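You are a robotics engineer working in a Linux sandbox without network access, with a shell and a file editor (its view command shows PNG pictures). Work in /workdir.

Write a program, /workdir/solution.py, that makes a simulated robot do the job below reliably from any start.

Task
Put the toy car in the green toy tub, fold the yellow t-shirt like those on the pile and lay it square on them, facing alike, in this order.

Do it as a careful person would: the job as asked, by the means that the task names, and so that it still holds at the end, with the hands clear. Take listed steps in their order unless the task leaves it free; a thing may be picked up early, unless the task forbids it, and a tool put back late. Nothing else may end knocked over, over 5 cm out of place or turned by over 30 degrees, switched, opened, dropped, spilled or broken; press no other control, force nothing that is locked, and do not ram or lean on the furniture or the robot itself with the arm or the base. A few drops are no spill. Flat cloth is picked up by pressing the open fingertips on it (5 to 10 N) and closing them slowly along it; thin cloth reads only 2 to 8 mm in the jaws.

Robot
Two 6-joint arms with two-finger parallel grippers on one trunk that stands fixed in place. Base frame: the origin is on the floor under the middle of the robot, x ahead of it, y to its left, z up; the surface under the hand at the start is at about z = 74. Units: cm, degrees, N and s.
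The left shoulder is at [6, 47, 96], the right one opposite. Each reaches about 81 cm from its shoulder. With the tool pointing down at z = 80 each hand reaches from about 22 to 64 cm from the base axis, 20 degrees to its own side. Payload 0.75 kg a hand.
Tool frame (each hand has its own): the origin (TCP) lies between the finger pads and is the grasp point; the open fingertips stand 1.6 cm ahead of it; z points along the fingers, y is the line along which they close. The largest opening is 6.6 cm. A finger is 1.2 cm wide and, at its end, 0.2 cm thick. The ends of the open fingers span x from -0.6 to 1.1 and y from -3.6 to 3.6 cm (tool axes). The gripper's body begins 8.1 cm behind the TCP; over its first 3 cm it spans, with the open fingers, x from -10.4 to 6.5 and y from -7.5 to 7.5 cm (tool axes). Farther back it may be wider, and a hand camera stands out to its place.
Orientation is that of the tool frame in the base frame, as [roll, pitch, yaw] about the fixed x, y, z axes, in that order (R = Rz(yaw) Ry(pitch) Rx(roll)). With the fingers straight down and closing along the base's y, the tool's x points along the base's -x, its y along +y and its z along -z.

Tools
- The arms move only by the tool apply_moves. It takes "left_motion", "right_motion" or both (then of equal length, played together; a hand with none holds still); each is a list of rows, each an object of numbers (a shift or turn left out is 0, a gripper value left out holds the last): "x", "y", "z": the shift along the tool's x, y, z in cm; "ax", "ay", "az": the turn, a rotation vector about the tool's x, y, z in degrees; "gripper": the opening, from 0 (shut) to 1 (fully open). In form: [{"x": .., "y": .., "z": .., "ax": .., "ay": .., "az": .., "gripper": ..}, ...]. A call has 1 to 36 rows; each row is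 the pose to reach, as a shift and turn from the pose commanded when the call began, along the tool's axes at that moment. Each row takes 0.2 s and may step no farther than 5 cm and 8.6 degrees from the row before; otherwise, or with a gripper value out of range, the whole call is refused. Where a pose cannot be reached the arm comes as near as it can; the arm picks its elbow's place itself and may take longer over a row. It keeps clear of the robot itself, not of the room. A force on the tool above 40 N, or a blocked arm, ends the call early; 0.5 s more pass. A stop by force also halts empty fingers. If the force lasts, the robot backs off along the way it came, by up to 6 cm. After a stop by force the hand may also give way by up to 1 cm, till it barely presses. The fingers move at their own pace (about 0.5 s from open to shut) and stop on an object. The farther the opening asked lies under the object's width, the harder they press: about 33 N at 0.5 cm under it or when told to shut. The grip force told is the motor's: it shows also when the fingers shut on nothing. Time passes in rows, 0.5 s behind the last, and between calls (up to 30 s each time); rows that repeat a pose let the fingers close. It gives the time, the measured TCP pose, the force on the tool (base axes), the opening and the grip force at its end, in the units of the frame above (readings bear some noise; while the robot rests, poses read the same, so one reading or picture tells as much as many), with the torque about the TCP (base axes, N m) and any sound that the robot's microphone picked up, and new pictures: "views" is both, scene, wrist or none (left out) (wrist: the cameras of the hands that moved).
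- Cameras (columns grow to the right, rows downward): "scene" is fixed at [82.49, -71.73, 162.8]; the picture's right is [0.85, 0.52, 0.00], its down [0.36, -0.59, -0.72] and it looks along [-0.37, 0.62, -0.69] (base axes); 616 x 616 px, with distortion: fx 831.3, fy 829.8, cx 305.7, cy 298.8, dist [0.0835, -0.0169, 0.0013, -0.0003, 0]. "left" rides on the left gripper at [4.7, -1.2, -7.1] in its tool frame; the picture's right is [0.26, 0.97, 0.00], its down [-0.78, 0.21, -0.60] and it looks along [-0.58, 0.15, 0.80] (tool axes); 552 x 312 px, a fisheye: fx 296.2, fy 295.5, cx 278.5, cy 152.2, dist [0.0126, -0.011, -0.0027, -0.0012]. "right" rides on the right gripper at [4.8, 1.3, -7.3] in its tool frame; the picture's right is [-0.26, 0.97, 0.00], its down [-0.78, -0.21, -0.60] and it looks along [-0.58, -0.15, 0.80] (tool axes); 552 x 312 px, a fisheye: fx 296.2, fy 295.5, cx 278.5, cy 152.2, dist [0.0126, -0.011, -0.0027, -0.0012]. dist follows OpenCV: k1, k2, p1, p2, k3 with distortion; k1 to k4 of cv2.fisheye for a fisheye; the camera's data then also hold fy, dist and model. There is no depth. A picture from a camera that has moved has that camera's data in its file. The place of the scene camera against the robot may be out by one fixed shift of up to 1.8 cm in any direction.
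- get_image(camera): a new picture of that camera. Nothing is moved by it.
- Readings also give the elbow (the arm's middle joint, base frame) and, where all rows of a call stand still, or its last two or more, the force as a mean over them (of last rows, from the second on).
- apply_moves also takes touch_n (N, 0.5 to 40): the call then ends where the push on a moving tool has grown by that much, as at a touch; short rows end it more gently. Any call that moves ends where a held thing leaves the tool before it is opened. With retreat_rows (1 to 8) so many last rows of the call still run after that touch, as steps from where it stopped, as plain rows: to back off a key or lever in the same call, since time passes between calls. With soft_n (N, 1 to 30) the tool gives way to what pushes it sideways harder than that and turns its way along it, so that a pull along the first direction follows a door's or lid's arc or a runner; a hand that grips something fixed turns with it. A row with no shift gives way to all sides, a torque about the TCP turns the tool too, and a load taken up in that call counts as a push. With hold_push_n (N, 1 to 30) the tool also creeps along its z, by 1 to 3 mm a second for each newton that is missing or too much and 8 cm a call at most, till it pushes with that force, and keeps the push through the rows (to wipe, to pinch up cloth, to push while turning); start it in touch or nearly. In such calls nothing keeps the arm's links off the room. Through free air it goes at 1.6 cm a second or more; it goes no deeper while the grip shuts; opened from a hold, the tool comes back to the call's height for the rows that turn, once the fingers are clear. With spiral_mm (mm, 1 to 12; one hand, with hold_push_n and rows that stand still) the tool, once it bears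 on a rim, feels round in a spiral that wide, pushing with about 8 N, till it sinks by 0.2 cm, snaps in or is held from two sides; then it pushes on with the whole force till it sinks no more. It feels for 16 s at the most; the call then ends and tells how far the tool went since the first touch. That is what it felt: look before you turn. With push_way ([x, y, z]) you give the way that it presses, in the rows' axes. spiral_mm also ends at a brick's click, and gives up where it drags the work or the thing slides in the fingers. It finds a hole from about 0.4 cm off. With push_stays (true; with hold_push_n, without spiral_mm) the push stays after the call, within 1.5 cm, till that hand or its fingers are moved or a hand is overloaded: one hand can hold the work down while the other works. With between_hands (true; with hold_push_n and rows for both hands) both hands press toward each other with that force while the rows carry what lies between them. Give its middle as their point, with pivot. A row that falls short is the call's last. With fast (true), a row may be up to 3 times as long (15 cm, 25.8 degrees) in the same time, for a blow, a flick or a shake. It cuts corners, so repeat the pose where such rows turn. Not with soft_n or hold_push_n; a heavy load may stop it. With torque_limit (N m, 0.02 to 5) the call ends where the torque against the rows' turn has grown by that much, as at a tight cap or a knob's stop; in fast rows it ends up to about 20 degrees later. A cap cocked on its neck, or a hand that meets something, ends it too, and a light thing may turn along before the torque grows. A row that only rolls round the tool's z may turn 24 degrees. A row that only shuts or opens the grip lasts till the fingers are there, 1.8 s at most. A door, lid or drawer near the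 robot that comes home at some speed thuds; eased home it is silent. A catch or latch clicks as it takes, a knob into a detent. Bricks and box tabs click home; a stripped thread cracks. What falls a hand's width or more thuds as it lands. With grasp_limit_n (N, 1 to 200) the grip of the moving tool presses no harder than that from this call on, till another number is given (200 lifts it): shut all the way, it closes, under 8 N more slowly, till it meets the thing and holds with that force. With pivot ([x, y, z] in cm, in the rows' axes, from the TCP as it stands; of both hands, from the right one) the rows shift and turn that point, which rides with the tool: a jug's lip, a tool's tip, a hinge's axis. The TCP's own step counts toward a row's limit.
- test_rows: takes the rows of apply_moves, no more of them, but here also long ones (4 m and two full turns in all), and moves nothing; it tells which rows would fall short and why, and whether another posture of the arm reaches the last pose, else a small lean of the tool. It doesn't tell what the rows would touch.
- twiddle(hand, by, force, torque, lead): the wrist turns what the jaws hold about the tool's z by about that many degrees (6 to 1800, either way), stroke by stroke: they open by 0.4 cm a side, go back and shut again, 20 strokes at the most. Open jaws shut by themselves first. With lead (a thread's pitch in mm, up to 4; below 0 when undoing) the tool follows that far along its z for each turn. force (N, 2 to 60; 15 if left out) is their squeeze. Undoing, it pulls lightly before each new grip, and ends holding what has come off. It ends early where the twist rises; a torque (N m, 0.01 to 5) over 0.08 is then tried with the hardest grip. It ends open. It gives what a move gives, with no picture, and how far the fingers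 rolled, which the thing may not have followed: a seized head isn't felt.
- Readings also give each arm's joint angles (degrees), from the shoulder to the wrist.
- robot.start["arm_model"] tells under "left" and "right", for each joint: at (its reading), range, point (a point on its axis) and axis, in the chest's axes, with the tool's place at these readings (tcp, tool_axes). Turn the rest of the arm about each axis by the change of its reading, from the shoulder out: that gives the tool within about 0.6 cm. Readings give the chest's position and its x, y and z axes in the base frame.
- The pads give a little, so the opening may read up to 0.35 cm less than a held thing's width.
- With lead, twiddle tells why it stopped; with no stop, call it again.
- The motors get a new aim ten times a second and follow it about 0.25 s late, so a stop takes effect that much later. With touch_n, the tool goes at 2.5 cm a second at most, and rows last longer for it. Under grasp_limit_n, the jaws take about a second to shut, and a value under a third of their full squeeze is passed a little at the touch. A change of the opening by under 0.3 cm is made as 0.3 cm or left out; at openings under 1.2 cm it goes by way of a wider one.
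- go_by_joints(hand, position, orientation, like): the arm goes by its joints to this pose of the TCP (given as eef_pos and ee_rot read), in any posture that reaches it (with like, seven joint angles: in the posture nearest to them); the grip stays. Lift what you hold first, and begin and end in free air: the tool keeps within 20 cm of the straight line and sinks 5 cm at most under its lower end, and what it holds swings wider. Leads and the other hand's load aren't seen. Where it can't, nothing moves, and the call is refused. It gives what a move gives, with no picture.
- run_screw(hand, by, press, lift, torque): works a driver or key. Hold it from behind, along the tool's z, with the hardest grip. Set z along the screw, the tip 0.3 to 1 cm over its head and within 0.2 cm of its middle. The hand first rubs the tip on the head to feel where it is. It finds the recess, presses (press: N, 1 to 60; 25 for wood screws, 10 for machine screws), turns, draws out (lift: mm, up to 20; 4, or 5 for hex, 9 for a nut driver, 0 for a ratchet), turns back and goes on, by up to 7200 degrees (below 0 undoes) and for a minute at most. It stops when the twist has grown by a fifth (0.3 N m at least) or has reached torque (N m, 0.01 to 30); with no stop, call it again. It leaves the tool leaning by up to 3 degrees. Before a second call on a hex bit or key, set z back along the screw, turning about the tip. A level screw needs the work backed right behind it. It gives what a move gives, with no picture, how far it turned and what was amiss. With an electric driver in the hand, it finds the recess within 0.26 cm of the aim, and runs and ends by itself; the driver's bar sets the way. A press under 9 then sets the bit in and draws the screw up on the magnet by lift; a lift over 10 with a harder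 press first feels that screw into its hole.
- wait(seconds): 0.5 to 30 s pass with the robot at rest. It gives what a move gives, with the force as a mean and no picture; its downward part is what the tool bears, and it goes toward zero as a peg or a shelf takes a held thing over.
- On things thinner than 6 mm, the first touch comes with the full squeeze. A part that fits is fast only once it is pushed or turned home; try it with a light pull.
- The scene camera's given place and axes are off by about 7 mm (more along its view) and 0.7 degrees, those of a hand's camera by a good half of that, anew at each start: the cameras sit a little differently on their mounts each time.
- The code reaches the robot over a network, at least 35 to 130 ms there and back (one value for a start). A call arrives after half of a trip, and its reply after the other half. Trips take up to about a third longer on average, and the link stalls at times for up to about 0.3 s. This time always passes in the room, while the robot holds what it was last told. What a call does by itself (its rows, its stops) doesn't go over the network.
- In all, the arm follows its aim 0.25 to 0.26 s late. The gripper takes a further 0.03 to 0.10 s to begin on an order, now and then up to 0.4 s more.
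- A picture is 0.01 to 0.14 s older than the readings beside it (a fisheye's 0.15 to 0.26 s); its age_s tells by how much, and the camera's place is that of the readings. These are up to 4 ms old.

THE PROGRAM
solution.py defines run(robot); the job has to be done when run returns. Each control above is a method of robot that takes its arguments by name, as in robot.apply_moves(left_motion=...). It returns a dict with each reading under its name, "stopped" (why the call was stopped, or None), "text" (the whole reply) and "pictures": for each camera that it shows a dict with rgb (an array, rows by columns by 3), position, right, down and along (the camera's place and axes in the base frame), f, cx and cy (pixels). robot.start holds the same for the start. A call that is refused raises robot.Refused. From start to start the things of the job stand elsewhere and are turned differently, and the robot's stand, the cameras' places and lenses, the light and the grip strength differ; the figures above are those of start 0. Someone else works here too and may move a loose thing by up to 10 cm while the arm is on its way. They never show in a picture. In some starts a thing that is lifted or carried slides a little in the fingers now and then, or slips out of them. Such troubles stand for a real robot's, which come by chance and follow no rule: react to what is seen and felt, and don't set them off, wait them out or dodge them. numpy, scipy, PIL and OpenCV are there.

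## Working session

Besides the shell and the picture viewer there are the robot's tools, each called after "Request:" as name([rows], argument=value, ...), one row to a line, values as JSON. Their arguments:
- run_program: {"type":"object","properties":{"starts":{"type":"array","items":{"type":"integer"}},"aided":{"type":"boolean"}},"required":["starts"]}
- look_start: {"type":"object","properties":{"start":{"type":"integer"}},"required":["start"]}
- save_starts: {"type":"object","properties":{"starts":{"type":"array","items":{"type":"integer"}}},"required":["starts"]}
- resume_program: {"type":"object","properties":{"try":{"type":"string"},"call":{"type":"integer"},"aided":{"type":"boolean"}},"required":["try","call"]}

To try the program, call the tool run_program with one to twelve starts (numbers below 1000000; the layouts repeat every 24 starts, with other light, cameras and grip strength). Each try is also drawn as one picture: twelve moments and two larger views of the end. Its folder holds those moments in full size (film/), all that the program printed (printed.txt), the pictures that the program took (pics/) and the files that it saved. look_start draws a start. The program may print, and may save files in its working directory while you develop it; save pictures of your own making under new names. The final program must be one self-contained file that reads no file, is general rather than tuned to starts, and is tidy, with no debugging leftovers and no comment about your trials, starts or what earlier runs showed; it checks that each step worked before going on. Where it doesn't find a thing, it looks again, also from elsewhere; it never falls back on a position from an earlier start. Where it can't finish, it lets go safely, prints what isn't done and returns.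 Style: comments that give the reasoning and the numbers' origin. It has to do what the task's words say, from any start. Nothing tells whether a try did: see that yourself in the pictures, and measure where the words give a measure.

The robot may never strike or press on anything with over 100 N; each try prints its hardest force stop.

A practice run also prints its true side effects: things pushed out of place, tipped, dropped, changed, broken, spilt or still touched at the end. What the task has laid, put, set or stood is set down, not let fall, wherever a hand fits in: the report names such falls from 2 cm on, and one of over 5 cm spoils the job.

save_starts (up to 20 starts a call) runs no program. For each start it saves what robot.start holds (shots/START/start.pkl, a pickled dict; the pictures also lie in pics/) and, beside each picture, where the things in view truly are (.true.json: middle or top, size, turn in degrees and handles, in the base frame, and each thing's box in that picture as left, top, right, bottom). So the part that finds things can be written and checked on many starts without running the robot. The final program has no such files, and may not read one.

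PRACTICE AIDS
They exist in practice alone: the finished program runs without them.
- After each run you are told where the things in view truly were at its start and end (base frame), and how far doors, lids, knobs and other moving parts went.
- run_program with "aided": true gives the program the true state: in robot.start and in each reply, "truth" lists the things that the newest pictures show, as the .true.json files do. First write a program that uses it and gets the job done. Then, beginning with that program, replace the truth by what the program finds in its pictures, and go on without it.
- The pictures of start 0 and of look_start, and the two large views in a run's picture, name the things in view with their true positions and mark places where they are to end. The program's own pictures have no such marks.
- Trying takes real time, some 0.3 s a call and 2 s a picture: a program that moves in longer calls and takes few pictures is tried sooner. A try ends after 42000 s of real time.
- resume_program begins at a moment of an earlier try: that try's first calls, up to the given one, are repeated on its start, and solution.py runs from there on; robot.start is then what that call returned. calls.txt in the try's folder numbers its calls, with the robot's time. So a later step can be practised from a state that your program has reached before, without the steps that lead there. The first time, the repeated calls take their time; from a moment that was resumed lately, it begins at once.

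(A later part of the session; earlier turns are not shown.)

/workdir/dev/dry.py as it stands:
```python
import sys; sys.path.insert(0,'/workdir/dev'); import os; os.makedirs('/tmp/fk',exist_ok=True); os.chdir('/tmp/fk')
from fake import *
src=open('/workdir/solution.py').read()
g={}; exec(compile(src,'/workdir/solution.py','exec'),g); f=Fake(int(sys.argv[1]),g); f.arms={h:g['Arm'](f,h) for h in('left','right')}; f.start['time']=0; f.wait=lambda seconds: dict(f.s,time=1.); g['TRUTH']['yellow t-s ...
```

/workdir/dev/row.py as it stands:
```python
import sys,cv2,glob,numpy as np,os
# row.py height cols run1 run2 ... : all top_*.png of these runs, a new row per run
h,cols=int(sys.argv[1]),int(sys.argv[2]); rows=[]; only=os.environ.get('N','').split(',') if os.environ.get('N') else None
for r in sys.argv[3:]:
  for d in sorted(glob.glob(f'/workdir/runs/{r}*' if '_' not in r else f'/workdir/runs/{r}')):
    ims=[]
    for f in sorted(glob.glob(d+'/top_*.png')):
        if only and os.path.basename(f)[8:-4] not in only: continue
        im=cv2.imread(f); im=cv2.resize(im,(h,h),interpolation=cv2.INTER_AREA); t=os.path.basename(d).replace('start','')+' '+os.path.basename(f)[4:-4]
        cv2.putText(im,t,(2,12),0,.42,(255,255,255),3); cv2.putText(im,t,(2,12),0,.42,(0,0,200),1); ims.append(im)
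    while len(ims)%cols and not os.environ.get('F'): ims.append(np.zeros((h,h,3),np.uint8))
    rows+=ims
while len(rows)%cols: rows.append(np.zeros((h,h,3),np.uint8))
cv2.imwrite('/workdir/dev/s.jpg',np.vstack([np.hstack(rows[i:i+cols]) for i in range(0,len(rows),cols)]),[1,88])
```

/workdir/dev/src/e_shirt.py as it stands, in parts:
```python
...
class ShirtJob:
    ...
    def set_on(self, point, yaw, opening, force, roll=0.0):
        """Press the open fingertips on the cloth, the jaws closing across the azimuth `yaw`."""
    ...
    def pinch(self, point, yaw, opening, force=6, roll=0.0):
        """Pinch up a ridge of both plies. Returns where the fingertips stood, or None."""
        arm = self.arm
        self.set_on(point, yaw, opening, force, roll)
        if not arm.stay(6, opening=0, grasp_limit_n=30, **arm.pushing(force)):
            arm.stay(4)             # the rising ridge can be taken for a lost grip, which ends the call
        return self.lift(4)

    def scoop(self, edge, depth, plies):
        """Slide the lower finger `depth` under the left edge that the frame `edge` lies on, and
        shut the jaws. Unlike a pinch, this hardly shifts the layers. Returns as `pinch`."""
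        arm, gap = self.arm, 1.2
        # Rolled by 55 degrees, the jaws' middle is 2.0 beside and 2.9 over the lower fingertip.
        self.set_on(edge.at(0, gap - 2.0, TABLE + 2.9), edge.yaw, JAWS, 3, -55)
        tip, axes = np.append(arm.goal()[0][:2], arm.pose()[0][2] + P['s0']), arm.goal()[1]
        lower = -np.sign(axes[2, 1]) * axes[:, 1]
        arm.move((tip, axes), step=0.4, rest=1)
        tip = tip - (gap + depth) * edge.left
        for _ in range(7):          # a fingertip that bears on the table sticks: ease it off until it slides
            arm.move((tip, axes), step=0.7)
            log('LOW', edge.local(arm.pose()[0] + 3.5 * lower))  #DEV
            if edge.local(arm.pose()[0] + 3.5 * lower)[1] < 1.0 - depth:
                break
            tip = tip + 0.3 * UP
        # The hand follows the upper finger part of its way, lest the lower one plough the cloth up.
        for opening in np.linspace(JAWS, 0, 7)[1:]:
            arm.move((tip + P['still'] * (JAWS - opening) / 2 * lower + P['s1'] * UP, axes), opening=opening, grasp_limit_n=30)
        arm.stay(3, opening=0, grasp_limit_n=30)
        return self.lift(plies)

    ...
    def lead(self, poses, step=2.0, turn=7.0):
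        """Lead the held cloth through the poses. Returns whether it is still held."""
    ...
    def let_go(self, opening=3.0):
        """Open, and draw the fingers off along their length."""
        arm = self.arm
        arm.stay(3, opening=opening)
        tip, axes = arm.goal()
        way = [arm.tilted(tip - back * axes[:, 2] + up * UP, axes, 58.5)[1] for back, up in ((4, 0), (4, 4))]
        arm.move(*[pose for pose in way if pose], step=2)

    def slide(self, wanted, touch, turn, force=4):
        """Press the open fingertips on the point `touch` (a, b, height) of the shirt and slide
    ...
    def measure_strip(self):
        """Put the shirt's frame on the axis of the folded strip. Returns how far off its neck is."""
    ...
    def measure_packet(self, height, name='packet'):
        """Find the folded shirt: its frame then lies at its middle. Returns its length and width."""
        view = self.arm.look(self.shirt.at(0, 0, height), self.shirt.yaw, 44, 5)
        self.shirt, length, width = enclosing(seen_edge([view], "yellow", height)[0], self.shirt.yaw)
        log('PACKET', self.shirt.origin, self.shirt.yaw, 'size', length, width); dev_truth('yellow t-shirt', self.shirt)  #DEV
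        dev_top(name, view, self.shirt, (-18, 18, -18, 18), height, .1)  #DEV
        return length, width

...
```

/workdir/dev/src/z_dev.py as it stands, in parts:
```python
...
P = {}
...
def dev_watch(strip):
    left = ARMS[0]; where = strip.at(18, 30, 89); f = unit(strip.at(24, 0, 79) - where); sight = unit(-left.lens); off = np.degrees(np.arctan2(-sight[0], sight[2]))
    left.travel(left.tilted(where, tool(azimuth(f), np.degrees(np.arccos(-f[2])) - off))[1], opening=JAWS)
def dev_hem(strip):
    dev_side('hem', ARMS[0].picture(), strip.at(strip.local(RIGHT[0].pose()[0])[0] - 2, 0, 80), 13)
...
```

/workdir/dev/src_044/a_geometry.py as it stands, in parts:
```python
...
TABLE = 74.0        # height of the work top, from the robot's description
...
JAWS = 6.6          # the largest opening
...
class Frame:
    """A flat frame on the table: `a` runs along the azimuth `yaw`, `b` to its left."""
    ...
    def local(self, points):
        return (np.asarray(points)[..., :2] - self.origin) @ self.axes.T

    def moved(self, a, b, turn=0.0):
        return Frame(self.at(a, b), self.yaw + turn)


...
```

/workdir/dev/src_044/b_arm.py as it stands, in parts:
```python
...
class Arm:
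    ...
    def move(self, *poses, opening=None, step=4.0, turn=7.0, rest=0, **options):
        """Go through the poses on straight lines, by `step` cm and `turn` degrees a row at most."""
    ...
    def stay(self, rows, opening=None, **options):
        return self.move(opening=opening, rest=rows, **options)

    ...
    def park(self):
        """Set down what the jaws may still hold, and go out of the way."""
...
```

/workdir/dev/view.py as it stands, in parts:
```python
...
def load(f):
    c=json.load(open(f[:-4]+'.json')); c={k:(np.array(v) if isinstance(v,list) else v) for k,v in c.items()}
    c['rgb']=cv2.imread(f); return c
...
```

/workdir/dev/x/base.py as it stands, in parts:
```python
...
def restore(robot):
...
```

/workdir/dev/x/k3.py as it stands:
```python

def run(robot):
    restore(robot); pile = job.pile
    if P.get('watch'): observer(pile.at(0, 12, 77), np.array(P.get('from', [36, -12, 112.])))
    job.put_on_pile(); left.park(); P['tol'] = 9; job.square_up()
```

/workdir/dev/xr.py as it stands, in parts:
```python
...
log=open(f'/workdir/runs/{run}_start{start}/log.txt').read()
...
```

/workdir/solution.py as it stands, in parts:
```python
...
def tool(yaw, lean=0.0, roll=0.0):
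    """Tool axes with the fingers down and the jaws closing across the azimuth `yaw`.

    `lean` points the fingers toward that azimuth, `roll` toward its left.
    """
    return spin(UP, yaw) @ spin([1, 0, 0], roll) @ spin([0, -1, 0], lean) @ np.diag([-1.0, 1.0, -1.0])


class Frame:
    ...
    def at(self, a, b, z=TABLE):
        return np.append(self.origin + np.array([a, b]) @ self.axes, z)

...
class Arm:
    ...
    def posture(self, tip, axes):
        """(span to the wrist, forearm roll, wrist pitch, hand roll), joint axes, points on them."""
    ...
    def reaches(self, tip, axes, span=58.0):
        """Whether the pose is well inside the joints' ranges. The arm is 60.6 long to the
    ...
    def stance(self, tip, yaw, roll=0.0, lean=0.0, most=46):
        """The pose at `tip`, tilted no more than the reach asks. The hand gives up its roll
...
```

View /workdir/dev/s.jpg

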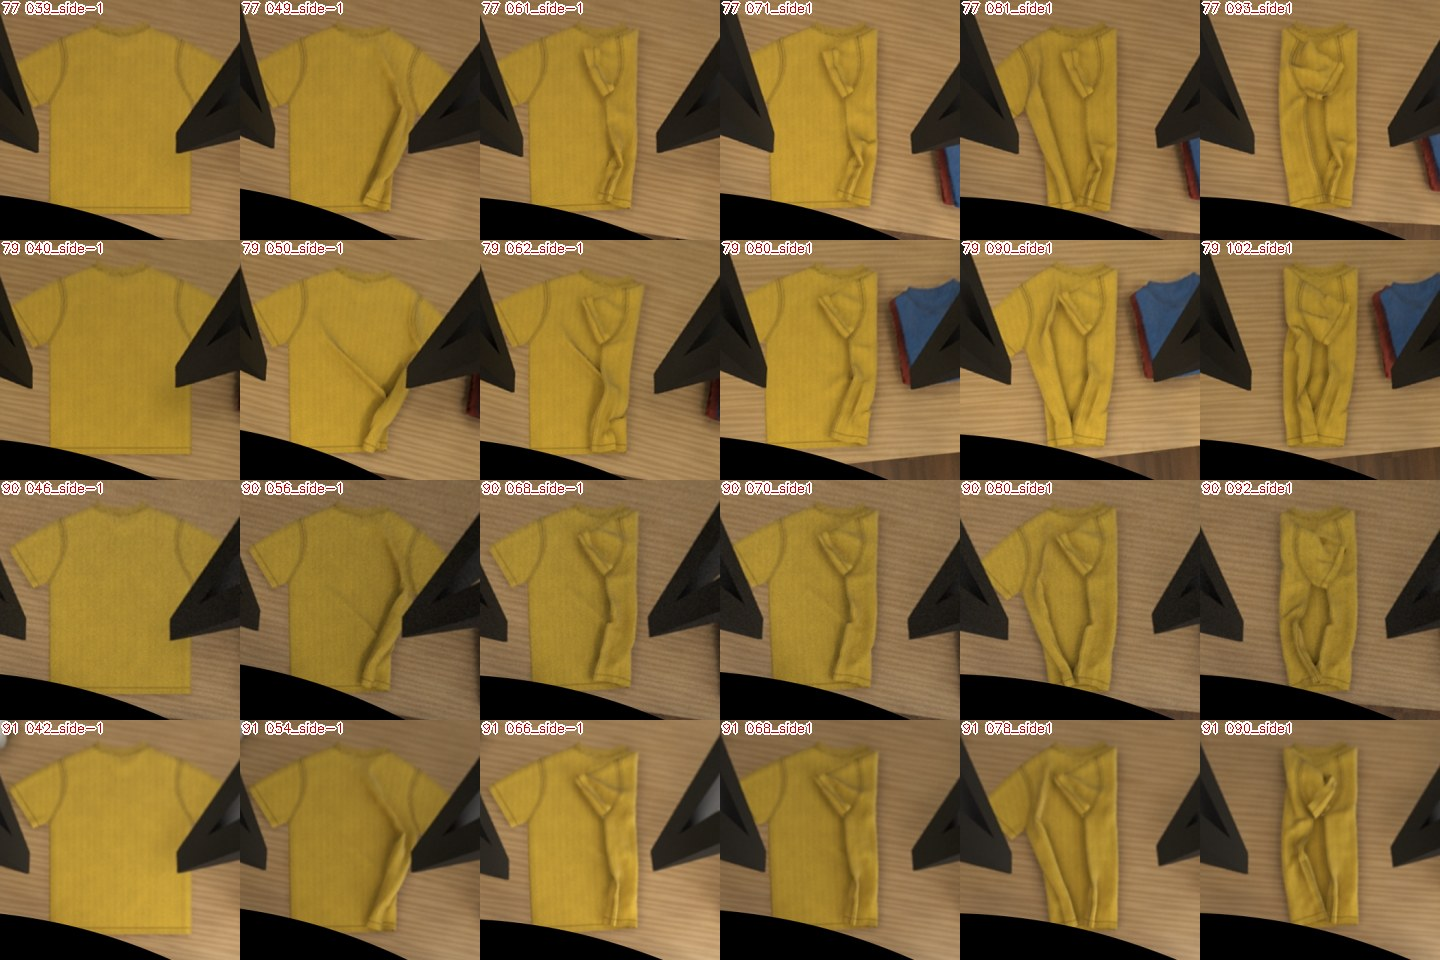

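```bash
cd /workdir; cat > /tmp/feas.py <<'E'
import sys,os,pickle,numpy as np
os.chdir('/tmp'); g={}; exec(open('/workdir/solution.py').read(),g)
class R: start=pickle.load(open('/workdir/shots/0/start.pkl','rb'))
arm=g['Arm'](R,'right'); tool=g['tool']
for y in (-20,-27,-35):
  for tilt in (25,35,45,55):
    out=[]
    for x in (26,28,30,32,34,36,38):
        f=g['Frame']([x,y],4); t=np.radians(tilt); tip=f.at(3.5*np.cos(t)-1.2,0,74+3.5*np.sin(t))
        ok=[l for l in sorted(range(-44,45,2),key=abs) if arm.reaches(tip,tool(94,l,-tilt))]
        out.append('%d:%s'%(x,'%d%s'%(ok[0],np.round(arm.posture(tip,tool(94,ok[0],-tilt))[0][1:3]).astype(int).tolist()) if ok else '-'))
    print(y,tilt,*out)
for y in (-20,-27,-35):
    out=[]
    for x in (60,63,66,69,72,75):
        try: p=arm.stance(np.array([x,y,77.]),94,70,most=90); out.append('%d:%d'%(x,np.degrees(np.arcsin(-p[1][:,2]@g['heading'](4)))))
        except Exception: out.append('%d:-'%x)
    print(y,'end roll',*out)
E
python3 /tmp/feas.py; grep -n "^STRIP" -B2 -A12 runs/046_start90/log.txt | cut -c1-150 | sed -n 1,20p
```

```text
-20 25 26:- 28:0[-59, 24] 30:0[-58, 24] 32:0[-56, 23] 34:0[-54, 23] 36:0[-51, 23] 38:0[-48, 23]
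-20 35 26:- 28:- 30:0[-83, 30] 32:0[-84, 28] 34:0[-84, 27] 36:0[-83, 26] 38:0[-82, 25]
-20 45 26:- 28:- 30:0[-96, 40] 32:0[-98, 39] 34:0[-100, 37] 36:0[-102, 36] 38:0[-103, 34]
-20 55 26:- 28:- 30:-4[-94, 53] 32:0[-104, 51] 34:0[-107, 50] 36:0[-110, 48] 38:0[-112, 47]
-27 25 26:- 28:0[-80, 19] 30:0[-79, 18] 32:0[-76, 17] 34:0[-72, 16] 36:0[-67, 16] 38:0[-61, 16]
-27 35 26:- 28:- 30:0[-105, 28] 32:0[-106, 26] 34:0[-107, 25] 36:0[-107, 23] 38:0[-106, 22]
-27 45 26:- 28:- 30:0[-114, 41] 32:0[-117, 40] 34:0[-119, 38] 36:0[-122, 37] 38:0[-123, 35]
-27 55 26:- 28:- 30:-4[-106, 54] 32:0[-119, 54] 34:0[-122, 53] 36:0[-126, 52] 38:0[-128, 50]
-35 25 26:- 28:0[-119, 16] 30:0[-117, 14] 32:0[-114, 12] 34:-2[-98, 13] 36:-4[-85, 14] 38:-4[-79, 14]
-35 35 26:- 28:- 30:0[-136, 29] 32:0[-138, 27] 34:0[-139, 25] 36:0[-139, 23] 38:0[-139, 21]
-35 45 26:- 28:- 30:0[-138, 47] 32:-2[-136, 45] 34:-2[-139, 43] 36:-4[-136, 40] 38:-4[-137, 38]
-35 55 26:- 28:- 30:-4[-126, 62] 32:0[-139, 64] 34:-2[-139, 61] 36:-4[-138, 58] 38:-6[-136, 55]
-20 end roll 60:0 63:-7 66:-15 69:-22 72:-31 75:-42
-27 end roll 60:3 63:-4 66:-12 69:-19 72:-28 75:-36
-35 end roll 60:6 63:-1 66:-9 69:-17 72:-24 75:-34
121-PROFILE 1 [7.6, 8.1, 8.9, 9.5, 9.6, 9.6, 9.3, 9.0, 9.4, 9.2]
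122-93 look<look_at r 168.8 [ 30.8 -17.7 111.3] err [ 0.3  0.2 -0.6] F [9.4, 9.3, 7.7] op 6.59 0.1  
123:STRIP [ 27.94 -22.12] 4.39 neck 42.02 width [14.6, 15.4, 16.7, 17.8, 18.2, 18.2, 17.7, 17.4, 17.8, 17.4]
124-  TRUTH yellow t-shirt {'centre': [50.6, -20.2, 74.8], 'corners': [[27.3, -16.0, 74.3], [28.9, -29.0, 74.3], [70.4, -26.7, 75.0], [68.5, -10.0, 74
125-  TRUTH local neck [42.15  0.9 ] own [[2.4, 0.5], [2.6, 0.3], [33.2, -4.9], [35.4, 4.4]]
126-95 set_on<pinch r 172.8 [ 30.2 -22.1  78.6] err [0.2 0.5 0.5] F [1.3, 1.0, 4.0] op 6.59 0.0  
127-96 set_on<pinch r 174.0 [ 30.2 -22.1  74.9] err [0.2 0.6 0.4] F [1.3, 1.5, 3.7] op 6.59 0.1  
128-97 set_on<pinch r 176.5 [ 29.9 -22.7  74.9] err [ 0.2  0.7 -0.6] F [0.4, 1.0, 8.8] op 6.59 0.0  
129-98 pinch<fold_hem r 183.1 [ 29.9 -22.7  73.5] err [0.4 0.8 0.8] F [-2.0, -2.7, 10.6] op 0.77 6.3  
130-99 lift<pinch r 184.2 [ 30.  -22.7  75.8] err [-0.   0.3 -0.1] F [3.6, 4.8, -6.4] op 0.69 4.6  
131-100 lift<pinch r 185.8 [ 30.  -22.7  75.8] err [-0.   0.4 -0.1] F [0.3, 0.2, 0.5] op 0.52 20.7 stopped in row 1 (right hand): the held thing left 
132-101 lift<pinch r 186.8 [ 30.  -22.3  75.7] err [ 0.1 -0.   0. ] F [0.9, -0.1, 1.2] op 0.52 20.6  
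133-PINCH 0.52 20.6
134-102 lead<fold_hem r 194.7 [ 58.2 -19.8  82.8] err [-0.5  0.1 -0.4] F [-17.6, -5.5, 1.2] op 0.48 19.5  
135-103 lead<fold_hem r 196.5 [ 59.1 -19.7  76.9] err [-0.1 -0.1 -0.3] F [-17.8, -7.6, 2.3] op 0.48 19.0  
--
138-SLID -1.3
139-106 look<look_at r 204.7 [ 31.3 -17.2 111.3] err [-0.1  0.  -1.1] F [-0.5, 0.5, -4.2] op 6.58 0.0  
140:STRIP [ 46.35 -20.58] 4.05 neck 22.18 width [18.3, 17.8, 17.5, 17.8, 17.5, 16.8, nan, nan, nan, nan]
141-  TRUTH yellow t-shirt {'centre': [56.0, -19.7, 75.5], 'corners': [[46.2, -11.6, 75.8], [48.6, -28.8, 74.9], [68.7, -27.1, 75.0], [67.2, -10.4, 74
```

```bash
cd /workdir && python3 - <<'E'
p='dev/src/e_shirt.py'; s=open(p).read()
s=s.replace("def scoop(self, edge, depth, plies):","def scoop(self, edge, depth, plies, tilt=55):")
s=s.replace("self.set_on(edge.at(0, gap - 2.0, TABLE + 2.9), edge.yaw, JAWS, 3, -55)","self.set_on(edge.at(0, gap - 3.5 * np.cos(np.radians(tilt)), TABLE + 3.5 * np.sin(np.radians(tilt))), edge.yaw, JAWS, 3, -tilt)")
open(p,'w').write(s)
open('dev/x/h4.py','w').write('''
def run(robot):
    restore(robot); arm = right; neck, strip = job.measure_strip(), job.shirt; bite = P['ha']
    crowded = P.get('x0', 26) - strip.origin[0]
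    if crowded > 0:
        job.slide(strip.moved(crowded + .5, 0), (30, 0, TABLE + 1), 0); neck, strip = job.measure_strip(), job.shirt
    if P.get('ht'): start = job.scoop(Frame(strip.origin, strip.yaw + 90), bite, 3, P['ht'])
    else: start = job.pinch(strip.at(bite, 0), strip.yaw + 90, JAWS, 7, -5)
    a, goal = strip.local(start)[0], neck - P['hd'] - bite; log('AT', a)
    span, high, way = goal + P['ho'] - a, P['hh'], []; r0 = -P.get('ht', 0)
    for t in np.linspace(0, 1, 17)[1:]:
        height = 0.3 + (P['hz'] - 0.3) * t + min(high * min(1, P['hs'] * np.sin(np.pi * t)), P['hu'] * t * span)
        way.append(arm.stance(strip.at(a + span * t, 0, TABLE + max(height, 2.5 * bool(r0))), strip.yaw + 90, r0 + (P['hr'] - r0) * min(1, P.get('hq', 5) * t), most=90))
    way.append(arm.stance(strip.at(goal, 0, TABLE + 3), strip.yaw + 90, P['hr'], most=90))
    log('ROLLS', [round(np.degrees(np.arcsin(-w[1][:, 2] @ strip.ahead))) for w in way])
    if P.get('see'):
        dev_watch(strip); dev_hem(strip)
        for k0, k1 in ((0, 3), (3, 6), (6, 9), (9, 12), (12, 14), (14, 17)): job.lead(way[k0:k1], step=1.5); dev_hem(strip)
    else: job.lead(way, step=P.get('hv', 1.5))
    job.let_go()
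    if P.get('see'): dev_hem(strip); left.park()
    job.shirt = strip.moved(30, 0); job.measure_packet(TABLE + 1)
''')
E
grep -n "^STRIP" -B1 runs/046_start9[01]/log.txt runs/046_start85/log.txt | cut -c1-90;  python3 dev/xr.py 046 91 91 h4 "dict(see=1)" 2>&1 | tail -3
```

```text
runs/046_start90/log.txt-122-93 look<look_at r 168.8 [ 30.8 -17.7 111.3] err [ 0.3  0.2 -0
runs/046_start90/log.txt:123:STRIP [ 27.94 -22.12] 4.39 neck 42.02 width [14.6, 15.4, 16.7
--
runs/046_start90/log.txt-139-106 look<look_at r 204.7 [ 31.3 -17.2 111.3] err [-0.1  0.  -
runs/046_start90/log.txt:140:STRIP [ 46.35 -20.58] 4.05 neck 22.18 width [18.3, 17.8, 17.5
--
runs/046_start91/log.txt-121-91 look<look_at r 169.3 [ 33.9 -19.3 112.1] err [-0.2 -0.2 -0
runs/046_start91/log.txt:122:STRIP [ 29.57 -25.08] 2.15 neck 42.02 width [15.9, 16.4, 17.0
--
runs/046_start91/log.txt-140-106 look<look_at r 215.6 [ 33.  -19.5 111.3] err [ 0.4 -0.1 -
runs/046_start91/log.txt:141:STRIP [ 48.15 -24.55] 1.59 neck 22.21 width [17.7, 17.4, 17.0
--
runs/046_start85/log.txt-124-93 look<look_at r 179.2 [ 28.3 -20.9 111.7] err [ 0.1 -0.1 -0
runs/046_start85/log.txt:125:STRIP [ 22.91 -26.67] 4.62 neck 42.24 width [15.3, 16.0, 16.5
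--
runs/046_start85/log.txt-135-101 look<look_at r 193.4 [ 32.6 -20.8 111.6] err [ 0.2  0.1 -
runs/046_start85/log.txt:136:STRIP [ 26.71 -26.75] 5.38 neck 42.4 width [15.3, 16.0, 16.6,
--
runs/046_start85/log.txt-154-116 look<look_at r 244.1 [ 32.2 -21.2 111.6] err [-0.2 -0.  -
runs/046_start85/log.txt:155:STRIP [ 44.9  -25.06] 6.06 neck 22.13 width [17.5, 17.2, 17.1
dry 40
[44.85, -66.64, -12.76] [29.57, -25.08, 2.15] None
```

Request:
resume_program(try="046_start91", call=91)

```text
start 91: the program ran to its end; ended at 215 s after 28 calls; force stops 0; side effects: none; picture: runs/047_start91/film.png
truly, at the start (base frame, cm): toy car middle [33.2, 13.9, 76.2], turned 155.0 degrees; toy tub top [56.4, 13.8, 74.4], turned -86.0 degrees; yellow t-shirt middle [54.5, -22.8, 74.2], its own corners (two of the hem, then the upper outer ends) [[33.4, -42.0, 74.2], [29.6, -8.9, 74.2], [63.1, 3.5, 74.3], [68.7, -46.6, 74.3]], the middle of its top edge [74.7, -20.6, 74.2], 100% lying open; green toy tub middle [56.4, 13.8, 76.2], turned -86.0 degrees
truly, at the end (base frame, cm): toy car middle [55.9, 13.5, 76.6], turned 92.0 degrees; toy tub top [56.4, 13.8, 74.4], turned -86.0 degrees; yellow t-shirt middle [58.3, -24.1, 75.5], its own corners (two of the hem, then the upper outer ends) [[66.6, -24.5, 74.8], [66.8, -22.7, 75.6], [61.5, -28.3, 75.8], [63.4, -19.2, 75.2]], the middle of its top edge [70.5, -23.4, 74.2], 26% lying open; green toy tub middle [56.4, 13.8, 76.2], turned -86.0 degrees
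```

```bash
cd /workdir && python3 dev/xr.py 046 91 91 h4 "dict(see=1,ht=40,ha=2,x0=30.5,hd=6.5,hq=3)" 2>&1 | tail -3
```

```text
  !! reach right 11 [0] [ 31. -26.  77.] [  23. -114.   29.   68.]
dry 46
[44.85, -66.64, -12.76] [29.57, -25.08, 2.15] None
```

Request:
resume_program(try="046_start91", call=91)

```text
start 91: the program crashed; ended at 208 s after 26 calls; force stops 0; side effects: none; picture: runs/048_start91/film.png
truly, at the start (base frame, cm): toy car middle [33.2, 13.9, 76.2], turned 155.0 degrees; toy tub top [56.4, 13.8, 74.4], turned -86.0 degrees; yellow t-shirt middle [54.5, -22.8, 74.2], its own corners (two of the hem, then the upper outer ends) [[33.4, -42.0, 74.2], [29.6, -8.9, 74.2], [63.1, 3.5, 74.3], [68.7, -46.6, 74.3]], the middle of its top edge [74.7, -20.6, 74.2], 100% lying open; green toy tub middle [56.4, 13.8, 76.2], turned -86.0 degrees
truly, at the end (base frame, cm): toy car middle [55.9, 13.5, 76.6], turned 92.0 degrees; toy tub top [56.4, 13.8, 74.4], turned -86.0 degrees; yellow t-shirt middle [53.3, -24.1, 74.8], its own corners (two of the hem, then the upper outer ends) [[32.0, -26.3, 76.6], [32.4, -25.1, 76.0], [64.6, -27.6, 76.3], [65.5, -19.1, 75.2]], the middle of its top edge [72.8, -23.4, 74.2], 48% lying open; green toy tub middle [56.4, 13.8, 76.2], turned -86.0 degrees
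Traceback (most recent call last):
  File "solution.py", line 1299, in run
    a, goal = strip.local(start)[0], neck - P['hd'] - bite; log('AT', a)
              ~~~~~~~~~~~^^^^^^^
  File "solution.py", line 76, in local
    return (np.asarray(points)[..., :2] - self.origin) @ self.axes.T
            ~~~~~~~~~~~~~~~~~~^^^^^^^^^
IndexError: too many indices for array: array is 0-dimensional, but 1 were indexed
```

```bash
cd /workdir; grep -hE "^(VAR|LOW|AT|PINCH|ROLLS|PACKET)" runs/04[78]_start91/log.txt | cut -c1-170; N=hem,packet python3 dev/row.py 300 5 047 048
```

```text
VARIANT {'see': 1}
PINCH 0.48 30.0
AT 2.23
ROLLS [22, 44, 62, 58, 53, 47, 42, 36, 29, 23, 18, 14, 10, 6, 2, -2, 2]
PACKET [ 59.58 -23.88] 3.84 size 22.93 17.76
VARIANT {'see': 1, 'ht': 40, 'ha': 2, 'x0': 30.5, 'hd': 6.5, 'hq': 3}
LOW [-0.18 -1.65]
PINCH 0.18 29.9
```

View /workdir/dev/s.jpg

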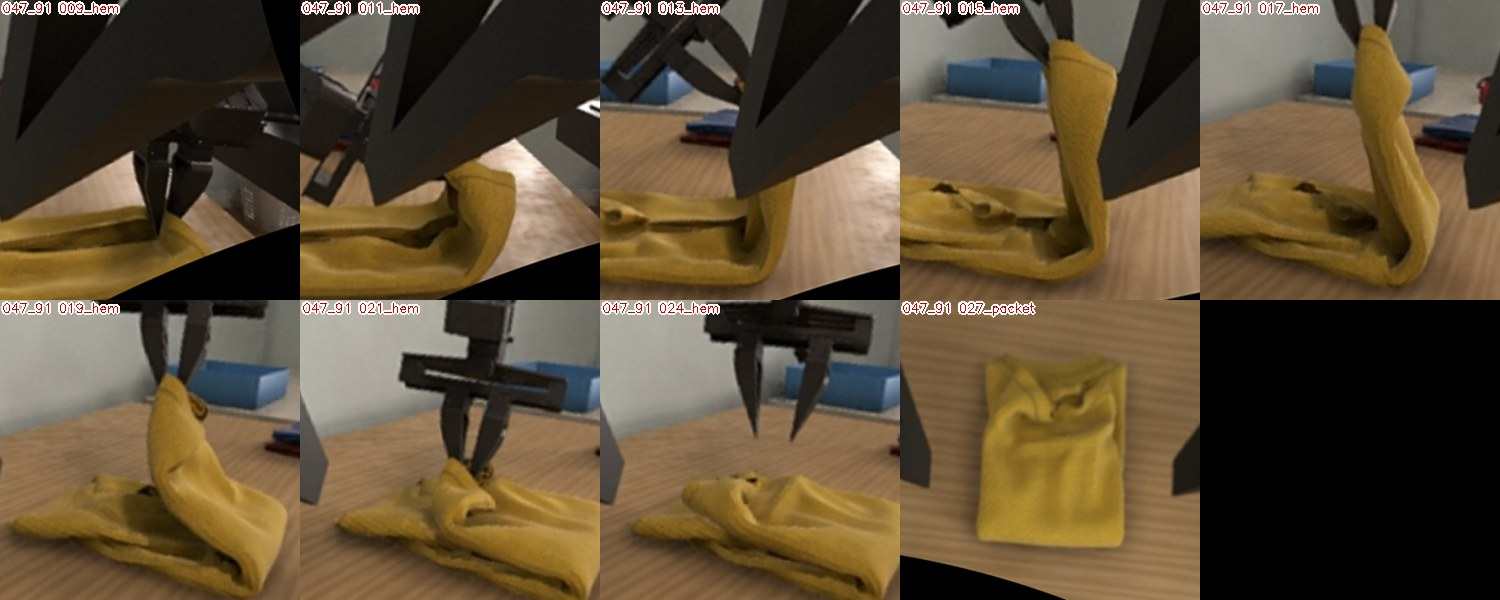

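```bash
cd /workdir; python3 - <<'E'
p='dev/x/h4.py'; s=open(p).read()
s=s.replace("strip.yaw + 90, JAWS, 7, -5)","strip.yaw + 90, P.get('hw', JAWS), 7, -5)\n    if start is None: return")
s=s.replace("    job.let_go()\n","""    if P.get('sweep'):
        arm.stay(3, opening=P.get('so', 3.0)); z = P.get('szz', 3)
        arm.move(*[arm.stance(strip.at(goal + d, 0, TABLE + h), strip.yaw + 90, P['hr'], most=90) for d, h in ((P['sweep'], z), (P['sweep'] + 1, 8))], step=1.2)
    else: job.let_go()
""")
open(p,'w').write(s)
E
python3 dev/xr.py 046 91 91 h4 "dict(sweep=5)" 2>&1 | tail -3
```

```text
dry 31
[44.85, -66.64, -12.76] [29.57, -25.08, 2.15] None
```

Request:
resume_program(try="046_start91", call=91)

```text
start 91: the program ran to its end; ended at 210 s after 14 calls; force stops 0; side effects: none; picture: runs/049_start91/film.png
truly, at the start (base frame, cm): toy car middle [33.2, 13.9, 76.2], turned 155.0 degrees; toy tub top [56.4, 13.8, 74.4], turned -86.0 degrees; yellow t-shirt middle [54.5, -22.8, 74.2], its own corners (two of the hem, then the upper outer ends) [[33.4, -42.0, 74.2], [29.6, -8.9, 74.2], [63.1, 3.5, 74.3], [68.7, -46.6, 74.3]], the middle of its top edge [74.7, -20.6, 74.2], 100% lying open; green toy tub middle [56.4, 13.8, 76.2], turned -86.0 degrees
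truly, at the end (base frame, cm): toy car middle [55.9, 13.5, 76.6], turned 92.0 degrees; toy tub top [56.4, 13.8, 74.4], turned -86.0 degrees; yellow t-shirt middle [58.4, -23.9, 75.5], its own corners (two of the hem, then the upper outer ends) [[67.0, -24.8, 74.8], [66.8, -21.9, 74.9], [61.9, -27.8, 75.8], [63.4, -19.2, 75.2]], the middle of its top edge [70.5, -23.3, 74.2], 26% lying open; green toy tub middle [56.4, 13.8, 76.2], turned -86.0 degrees
```

```bash
cd /workdir && python3 dev/xr.py 046 91 91 h4 "dict(hd=6.2)" 2>&1 | tail -2
```

```text
dry 30
[44.85, -66.64, -12.76] [29.57, -25.08, 2.15] None
```

Request:
resume_program(try="046_start91", call=91)

```text
start 91: the program ran to its end; ended at 210 s after 14 calls; force stops 0; side effects: none; picture: runs/050_start91/film.png
truly, at the start (base frame, cm): toy car middle [33.2, 13.9, 76.2], turned 155.0 degrees; toy tub top [56.4, 13.8, 74.4], turned -86.0 degrees; yellow t-shirt middle [54.5, -22.8, 74.2], its own corners (two of the hem, then the upper outer ends) [[33.4, -42.0, 74.2], [29.6, -8.9, 74.2], [63.1, 3.5, 74.3], [68.7, -46.6, 74.3]], the middle of its top edge [74.7, -20.6, 74.2], 100% lying open; green toy tub middle [56.4, 13.8, 76.2], turned -86.0 degrees
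truly, at the end (base frame, cm): toy car middle [55.9, 13.5, 76.6], turned 92.0 degrees; toy tub top [56.4, 13.8, 74.4], turned -86.0 degrees; yellow t-shirt middle [59.0, -24.0, 75.6], its own corners (two of the hem, then the upper outer ends) [[68.6, -24.4, 74.4], [67.9, -23.1, 76.0], [62.3, -27.6, 76.1], [63.4, -19.2, 75.1]], the middle of its top edge [70.4, -23.4, 74.2], 25% lying open; green toy tub middle [56.4, 13.8, 76.2], turned -86.0 degrees
```

```bash
cd /workdir && python3 dev/xr.py 046 91 91 h4 "dict(ha=1.0,hd=8)" 2>&1 | tail -2
```

```text
dry 30
[44.85, -66.64, -12.76] [29.57, -25.08, 2.15] None
```

Request:
resume_program(try="046_start91", call=91)

```text
start 91: the program ran to its end; ended at 201 s after 14 calls; force stops 0; side effects: none; picture: runs/051_start91/film.png
truly, at the start (base frame, cm): toy car middle [33.2, 13.9, 76.2], turned 155.0 degrees; toy tub top [56.4, 13.8, 74.4], turned -86.0 degrees; yellow t-shirt middle [54.5, -22.8, 74.2], its own corners (two of the hem, then the upper outer ends) [[33.4, -42.0, 74.2], [29.6, -8.9, 74.2], [63.1, 3.5, 74.3], [68.7, -46.6, 74.3]], the middle of its top edge [74.7, -20.6, 74.2], 100% lying open; green toy tub middle [56.4, 13.8, 76.2], turned -86.0 degrees
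truly, at the end (base frame, cm): toy car middle [55.9, 13.5, 76.6], turned 92.0 degrees; toy tub top [56.4, 13.8, 74.4], turned -86.0 degrees; yellow t-shirt middle [58.1, -24.2, 75.5], its own corners (two of the hem, then the upper outer ends) [[65.6, -25.1, 76.3], [66.3, -23.5, 77.2], [62.4, -27.9, 75.9], [63.5, -19.2, 75.2]], the middle of its top edge [70.5, -23.4, 74.2], 26% lying open; green toy tub middle [56.4, 13.8, 76.2], turned -86.0 degrees
```

```bash
cd /workdir && python3 dev/xr.py 046 91 91 h4 "dict(ha=1.6,hw=5,hd=7.4,ho=0,hh=12)" 2>&1 | tail -2
```

```text
dry 30
[44.85, -66.64, -12.76] [29.57, -25.08, 2.15] None
```

Request:
resume_program(try="046_start91", call=91)

```text
start 91: the program ran to its end; ended at 200 s after 14 calls; force stops 0; side effects: none; picture: runs/052_start91/film.png
truly, at the start (base frame, cm): toy car middle [33.2, 13.9, 76.2], turned 155.0 degrees; toy tub top [56.4, 13.8, 74.4], turned -86.0 degrees; yellow t-shirt middle [54.5, -22.8, 74.2], its own corners (two of the hem, then the upper outer ends) [[33.4, -42.0, 74.2], [29.6, -8.9, 74.2], [63.1, 3.5, 74.3], [68.7, -46.6, 74.3]], the middle of its top edge [74.7, -20.6, 74.2], 100% lying open; green toy tub middle [56.4, 13.8, 76.2], turned -86.0 degrees
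truly, at the end (base frame, cm): toy car middle [55.9, 13.5, 76.6], turned 92.0 degrees; toy tub top [56.4, 13.8, 74.4], turned -86.0 degrees; yellow t-shirt middle [57.8, -24.1, 75.5], its own corners (two of the hem, then the upper outer ends) [[65.9, -25.1, 75.0], [65.8, -22.6, 74.9], [62.1, -28.2, 75.7], [63.1, -19.3, 75.1]], the middle of its top edge [70.0, -23.5, 74.2], 26% lying open; green toy tub middle [56.4, 13.8, 76.2], turned -86.0 degrees
```

```bash
cd /workdir; grep -hE "^(VAR|PINCH|PACKET)" runs/049_start91/log.txt runs/05[012]_start91/log.txt | cut -c1-170; F=1 N=packet python3 dev/row.py 300 5 047 049 050 051 052
```

```text
VARIANT {'sweep': 5}
PINCH 0.48 30.0
PACKET [ 59.71 -23.88] 3.82 size 22.7 18.17
VARIANT {'hd': 6.2}
PINCH 0.48 30.0
PACKET [ 60.27 -23.82] 4.32 size 21.51 18.11
VARIANT {'ha': 1.0, 'hd': 8}
PINCH 0.43 30.0
PACKET [ 59.58 -24.02] 3.82 size 23.2 17.69
VARIANT {'ha': 1.6, 'hw': 5, 'hd': 7.4, 'ho': 0, 'hh': 12}
PINCH 0.6 30.0
PACKET [ 59.16 -23.79] 3.82 size 22.96 18.1
```

View /workdir/dev/s.jpg

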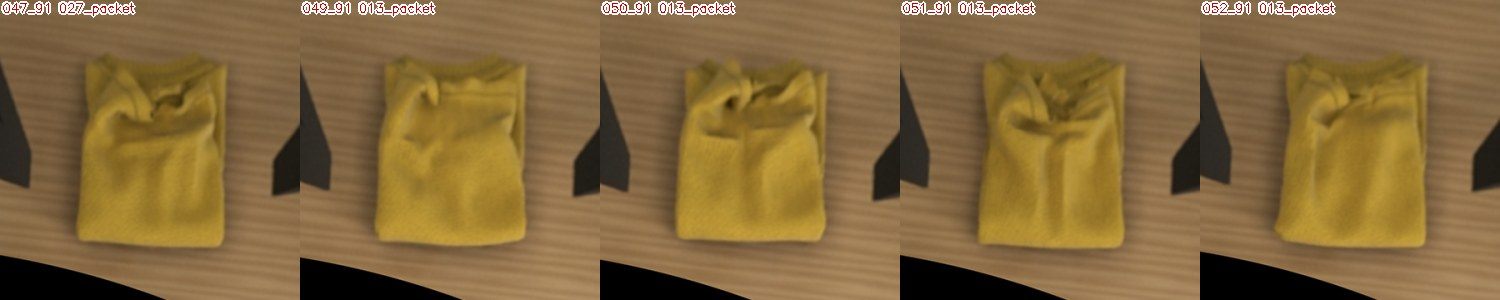

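```bash
cd /workdir; python3 - <<'E'
p='dev/x/h4.py'; s=open(p).read()
s=s.replace("""        arm.stay(3, opening=P.get('so', 3.0)); z = P.get('szz', 3)
""","""        z = P.get('szz', 3); so = P.get('so', 3.0)
        arm.move(arm.stance(strip.at(goal + so / 2 - .3, 0, TABLE + z), strip.yaw + 90, P['hr'], most=90), opening=so, step=.6, rest=1)
""")
open(p,'w').write(s)
E
python3 dev/xr.py 046 91 91 h4 "dict(ha=1.6,hw=5,hd=7.6,ho=0,hh=12,hz=4,sweep=6)" 2>&1 | tail -2
```

```text
dry 31
[44.85, -66.64, -12.76] [29.57, -25.08, 2.15] None
```

Request:
resume_program(try="046_start91", call=91)

```text
start 91: the program ran to its end; ended at 201 s after 14 calls; force stops 0; side effects: none; picture: runs/053_start91/film.png
truly, at the start (base frame, cm): toy car middle [33.2, 13.9, 76.2], turned 155.0 degrees; toy tub top [56.4, 13.8, 74.4], turned -86.0 degrees; yellow t-shirt middle [54.5, -22.8, 74.2], its own corners (two of the hem, then the upper outer ends) [[33.4, -42.0, 74.2], [29.6, -8.9, 74.2], [63.1, 3.5, 74.3], [68.7, -46.6, 74.3]], the middle of its top edge [74.7, -20.6, 74.2], 100% lying open; green toy tub middle [56.4, 13.8, 76.2], turned -86.0 degrees
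truly, at the end (base frame, cm): toy car middle [55.9, 13.5, 76.6], turned 92.0 degrees; toy tub top [56.4, 13.8, 74.4], turned -86.0 degrees; yellow t-shirt middle [58.0, -24.0, 75.4], its own corners (two of the hem, then the upper outer ends) [[66.2, -24.6, 74.9], [65.4, -22.7, 74.9], [62.5, -28.2, 75.6], [63.1, -19.2, 75.1]], the middle of its top edge [70.1, -23.5, 74.2], 26% lying open; green toy tub middle [56.4, 13.8, 76.2], turned -86.0 degrees
```

```bash
cd /workdir && python3 dev/xr.py 046 90 93 h4 "dict(ha=1.6,hw=5,hd=7.6,ho=0,hh=12,hz=4,sweep=6)" 2>&1 | tail -2
```

```text
dry 30
[41.97, -60.3, 14.18] [27.94, -22.12, 4.39] None
```

Request:
resume_program(try="046_start90", call=93)

```text
start 90: the program ran to its end; ended at 205 s after 14 calls; force stops 0; side effects: none; picture: runs/054_start90/film.png
truly, at the start (base frame, cm): toy car middle [37.7, 12.3, 76.2], turned -46.0 degrees; toy tub top [61.2, 23.3, 74.4], turned -62.0 degrees; yellow t-shirt middle [53.1, -18.9, 74.2], its own corners (two of the hem, then the upper outer ends) [[32.2, -38.3, 74.2], [28.1, -5.2, 74.2], [61.4, 7.5, 74.3], [67.6, -42.6, 74.3]], the middle of its top edge [73.2, -16.5, 74.2], 100% lying open; green toy tub middle [61.2, 23.3, 76.2], turned -62.0 degrees
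truly, at the end (base frame, cm): toy car middle [60.9, 23.1, 76.6], turned 118.0 degrees; toy tub top [61.2, 23.3, 74.4], turned -62.0 degrees; yellow t-shirt middle [55.7, -19.8, 75.4], its own corners (two of the hem, then the upper outer ends) [[61.9, -18.1, 76.9], [62.6, -17.5, 76.4], [60.3, -24.7, 75.5], [61.8, -14.9, 75.1]], the middle of its top edge [68.9, -18.0, 74.2], 29% lying open; green toy tub middle [61.2, 23.3, 76.2], turned -62.0 degrees
```

```bash
cd /workdir && python3 dev/xr.py 046 90 93 h4 "dict(ha=2.2,hw=6.6,hd=8.2,ho=0,hh=12,hz=4,sweep=7)" 2>&1 | tail -2
```

```text
dry 30
[41.97, -60.3, 14.18] [27.94, -22.12, 4.39] None
```

Request:
resume_program(try="046_start90", call=93)

```text
start 90: the program ran to its end; ended at 207 s after 16 calls; force stops 0; side effects: none; picture: runs/055_start90/film.png
truly, at the start (base frame, cm): toy car middle [37.7, 12.3, 76.2], turned -46.0 degrees; toy tub top [61.2, 23.3, 74.4], turned -62.0 degrees; yellow t-shirt middle [53.1, -18.9, 74.2], its own corners (two of the hem, then the upper outer ends) [[32.2, -38.3, 74.2], [28.1, -5.2, 74.2], [61.4, 7.5, 74.3], [67.6, -42.6, 74.3]], the middle of its top edge [73.2, -16.5, 74.2], 100% lying open; green toy tub middle [61.2, 23.3, 76.2], turned -62.0 degrees
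truly, at the end (base frame, cm): toy car middle [60.9, 23.1, 76.6], turned 118.0 degrees; toy tub top [61.2, 23.3, 74.4], turned -62.0 degrees; yellow t-shirt middle [55.9, -19.6, 75.4], its own corners (two of the hem, then the upper outer ends) [[63.1, -17.7, 76.5], [63.2, -17.6, 75.8], [60.0, -24.8, 75.0], [61.6, -15.0, 75.1]], the middle of its top edge [68.6, -18.2, 74.2], 28% lying open; green toy tub middle [61.2, 23.3, 76.2], turned -62.0 degrees
```

```bash
cd /workdir; grep -hE "^(VAR|PINCH|PACKET)" runs/05[345]_start9?/log.txt | cut -c1-170; F=1 N=packet python3 dev/row.py 300 4 053 054 055; 
```

```text
VARIANT {'ha': 1.6, 'hw': 5, 'hd': 7.6, 'ho': 0, 'hh': 12, 'hz': 4, 'sweep': 6}
PINCH 0.55 30.1
PACKET [ 59.25 -23.91] 3.46 size 22.88 17.96
VARIANT {'ha': 1.6, 'hw': 5, 'hd': 7.6, 'ho': 0, 'hh': 12, 'hz': 4, 'sweep': 6}
PINCH 0.49 27.1
PACKET [ 56.84 -19.48] 6.73 size 25.26 18.24
VARIANT {'ha': 2.2, 'hw': 6.6, 'hd': 8.2, 'ho': 0, 'hh': 12, 'hz': 4, 'sweep': 7}
PINCH 0.6 19.9
PACKET [ 57.19 -19.2 ] 6.2 size 24.09 18.7
```

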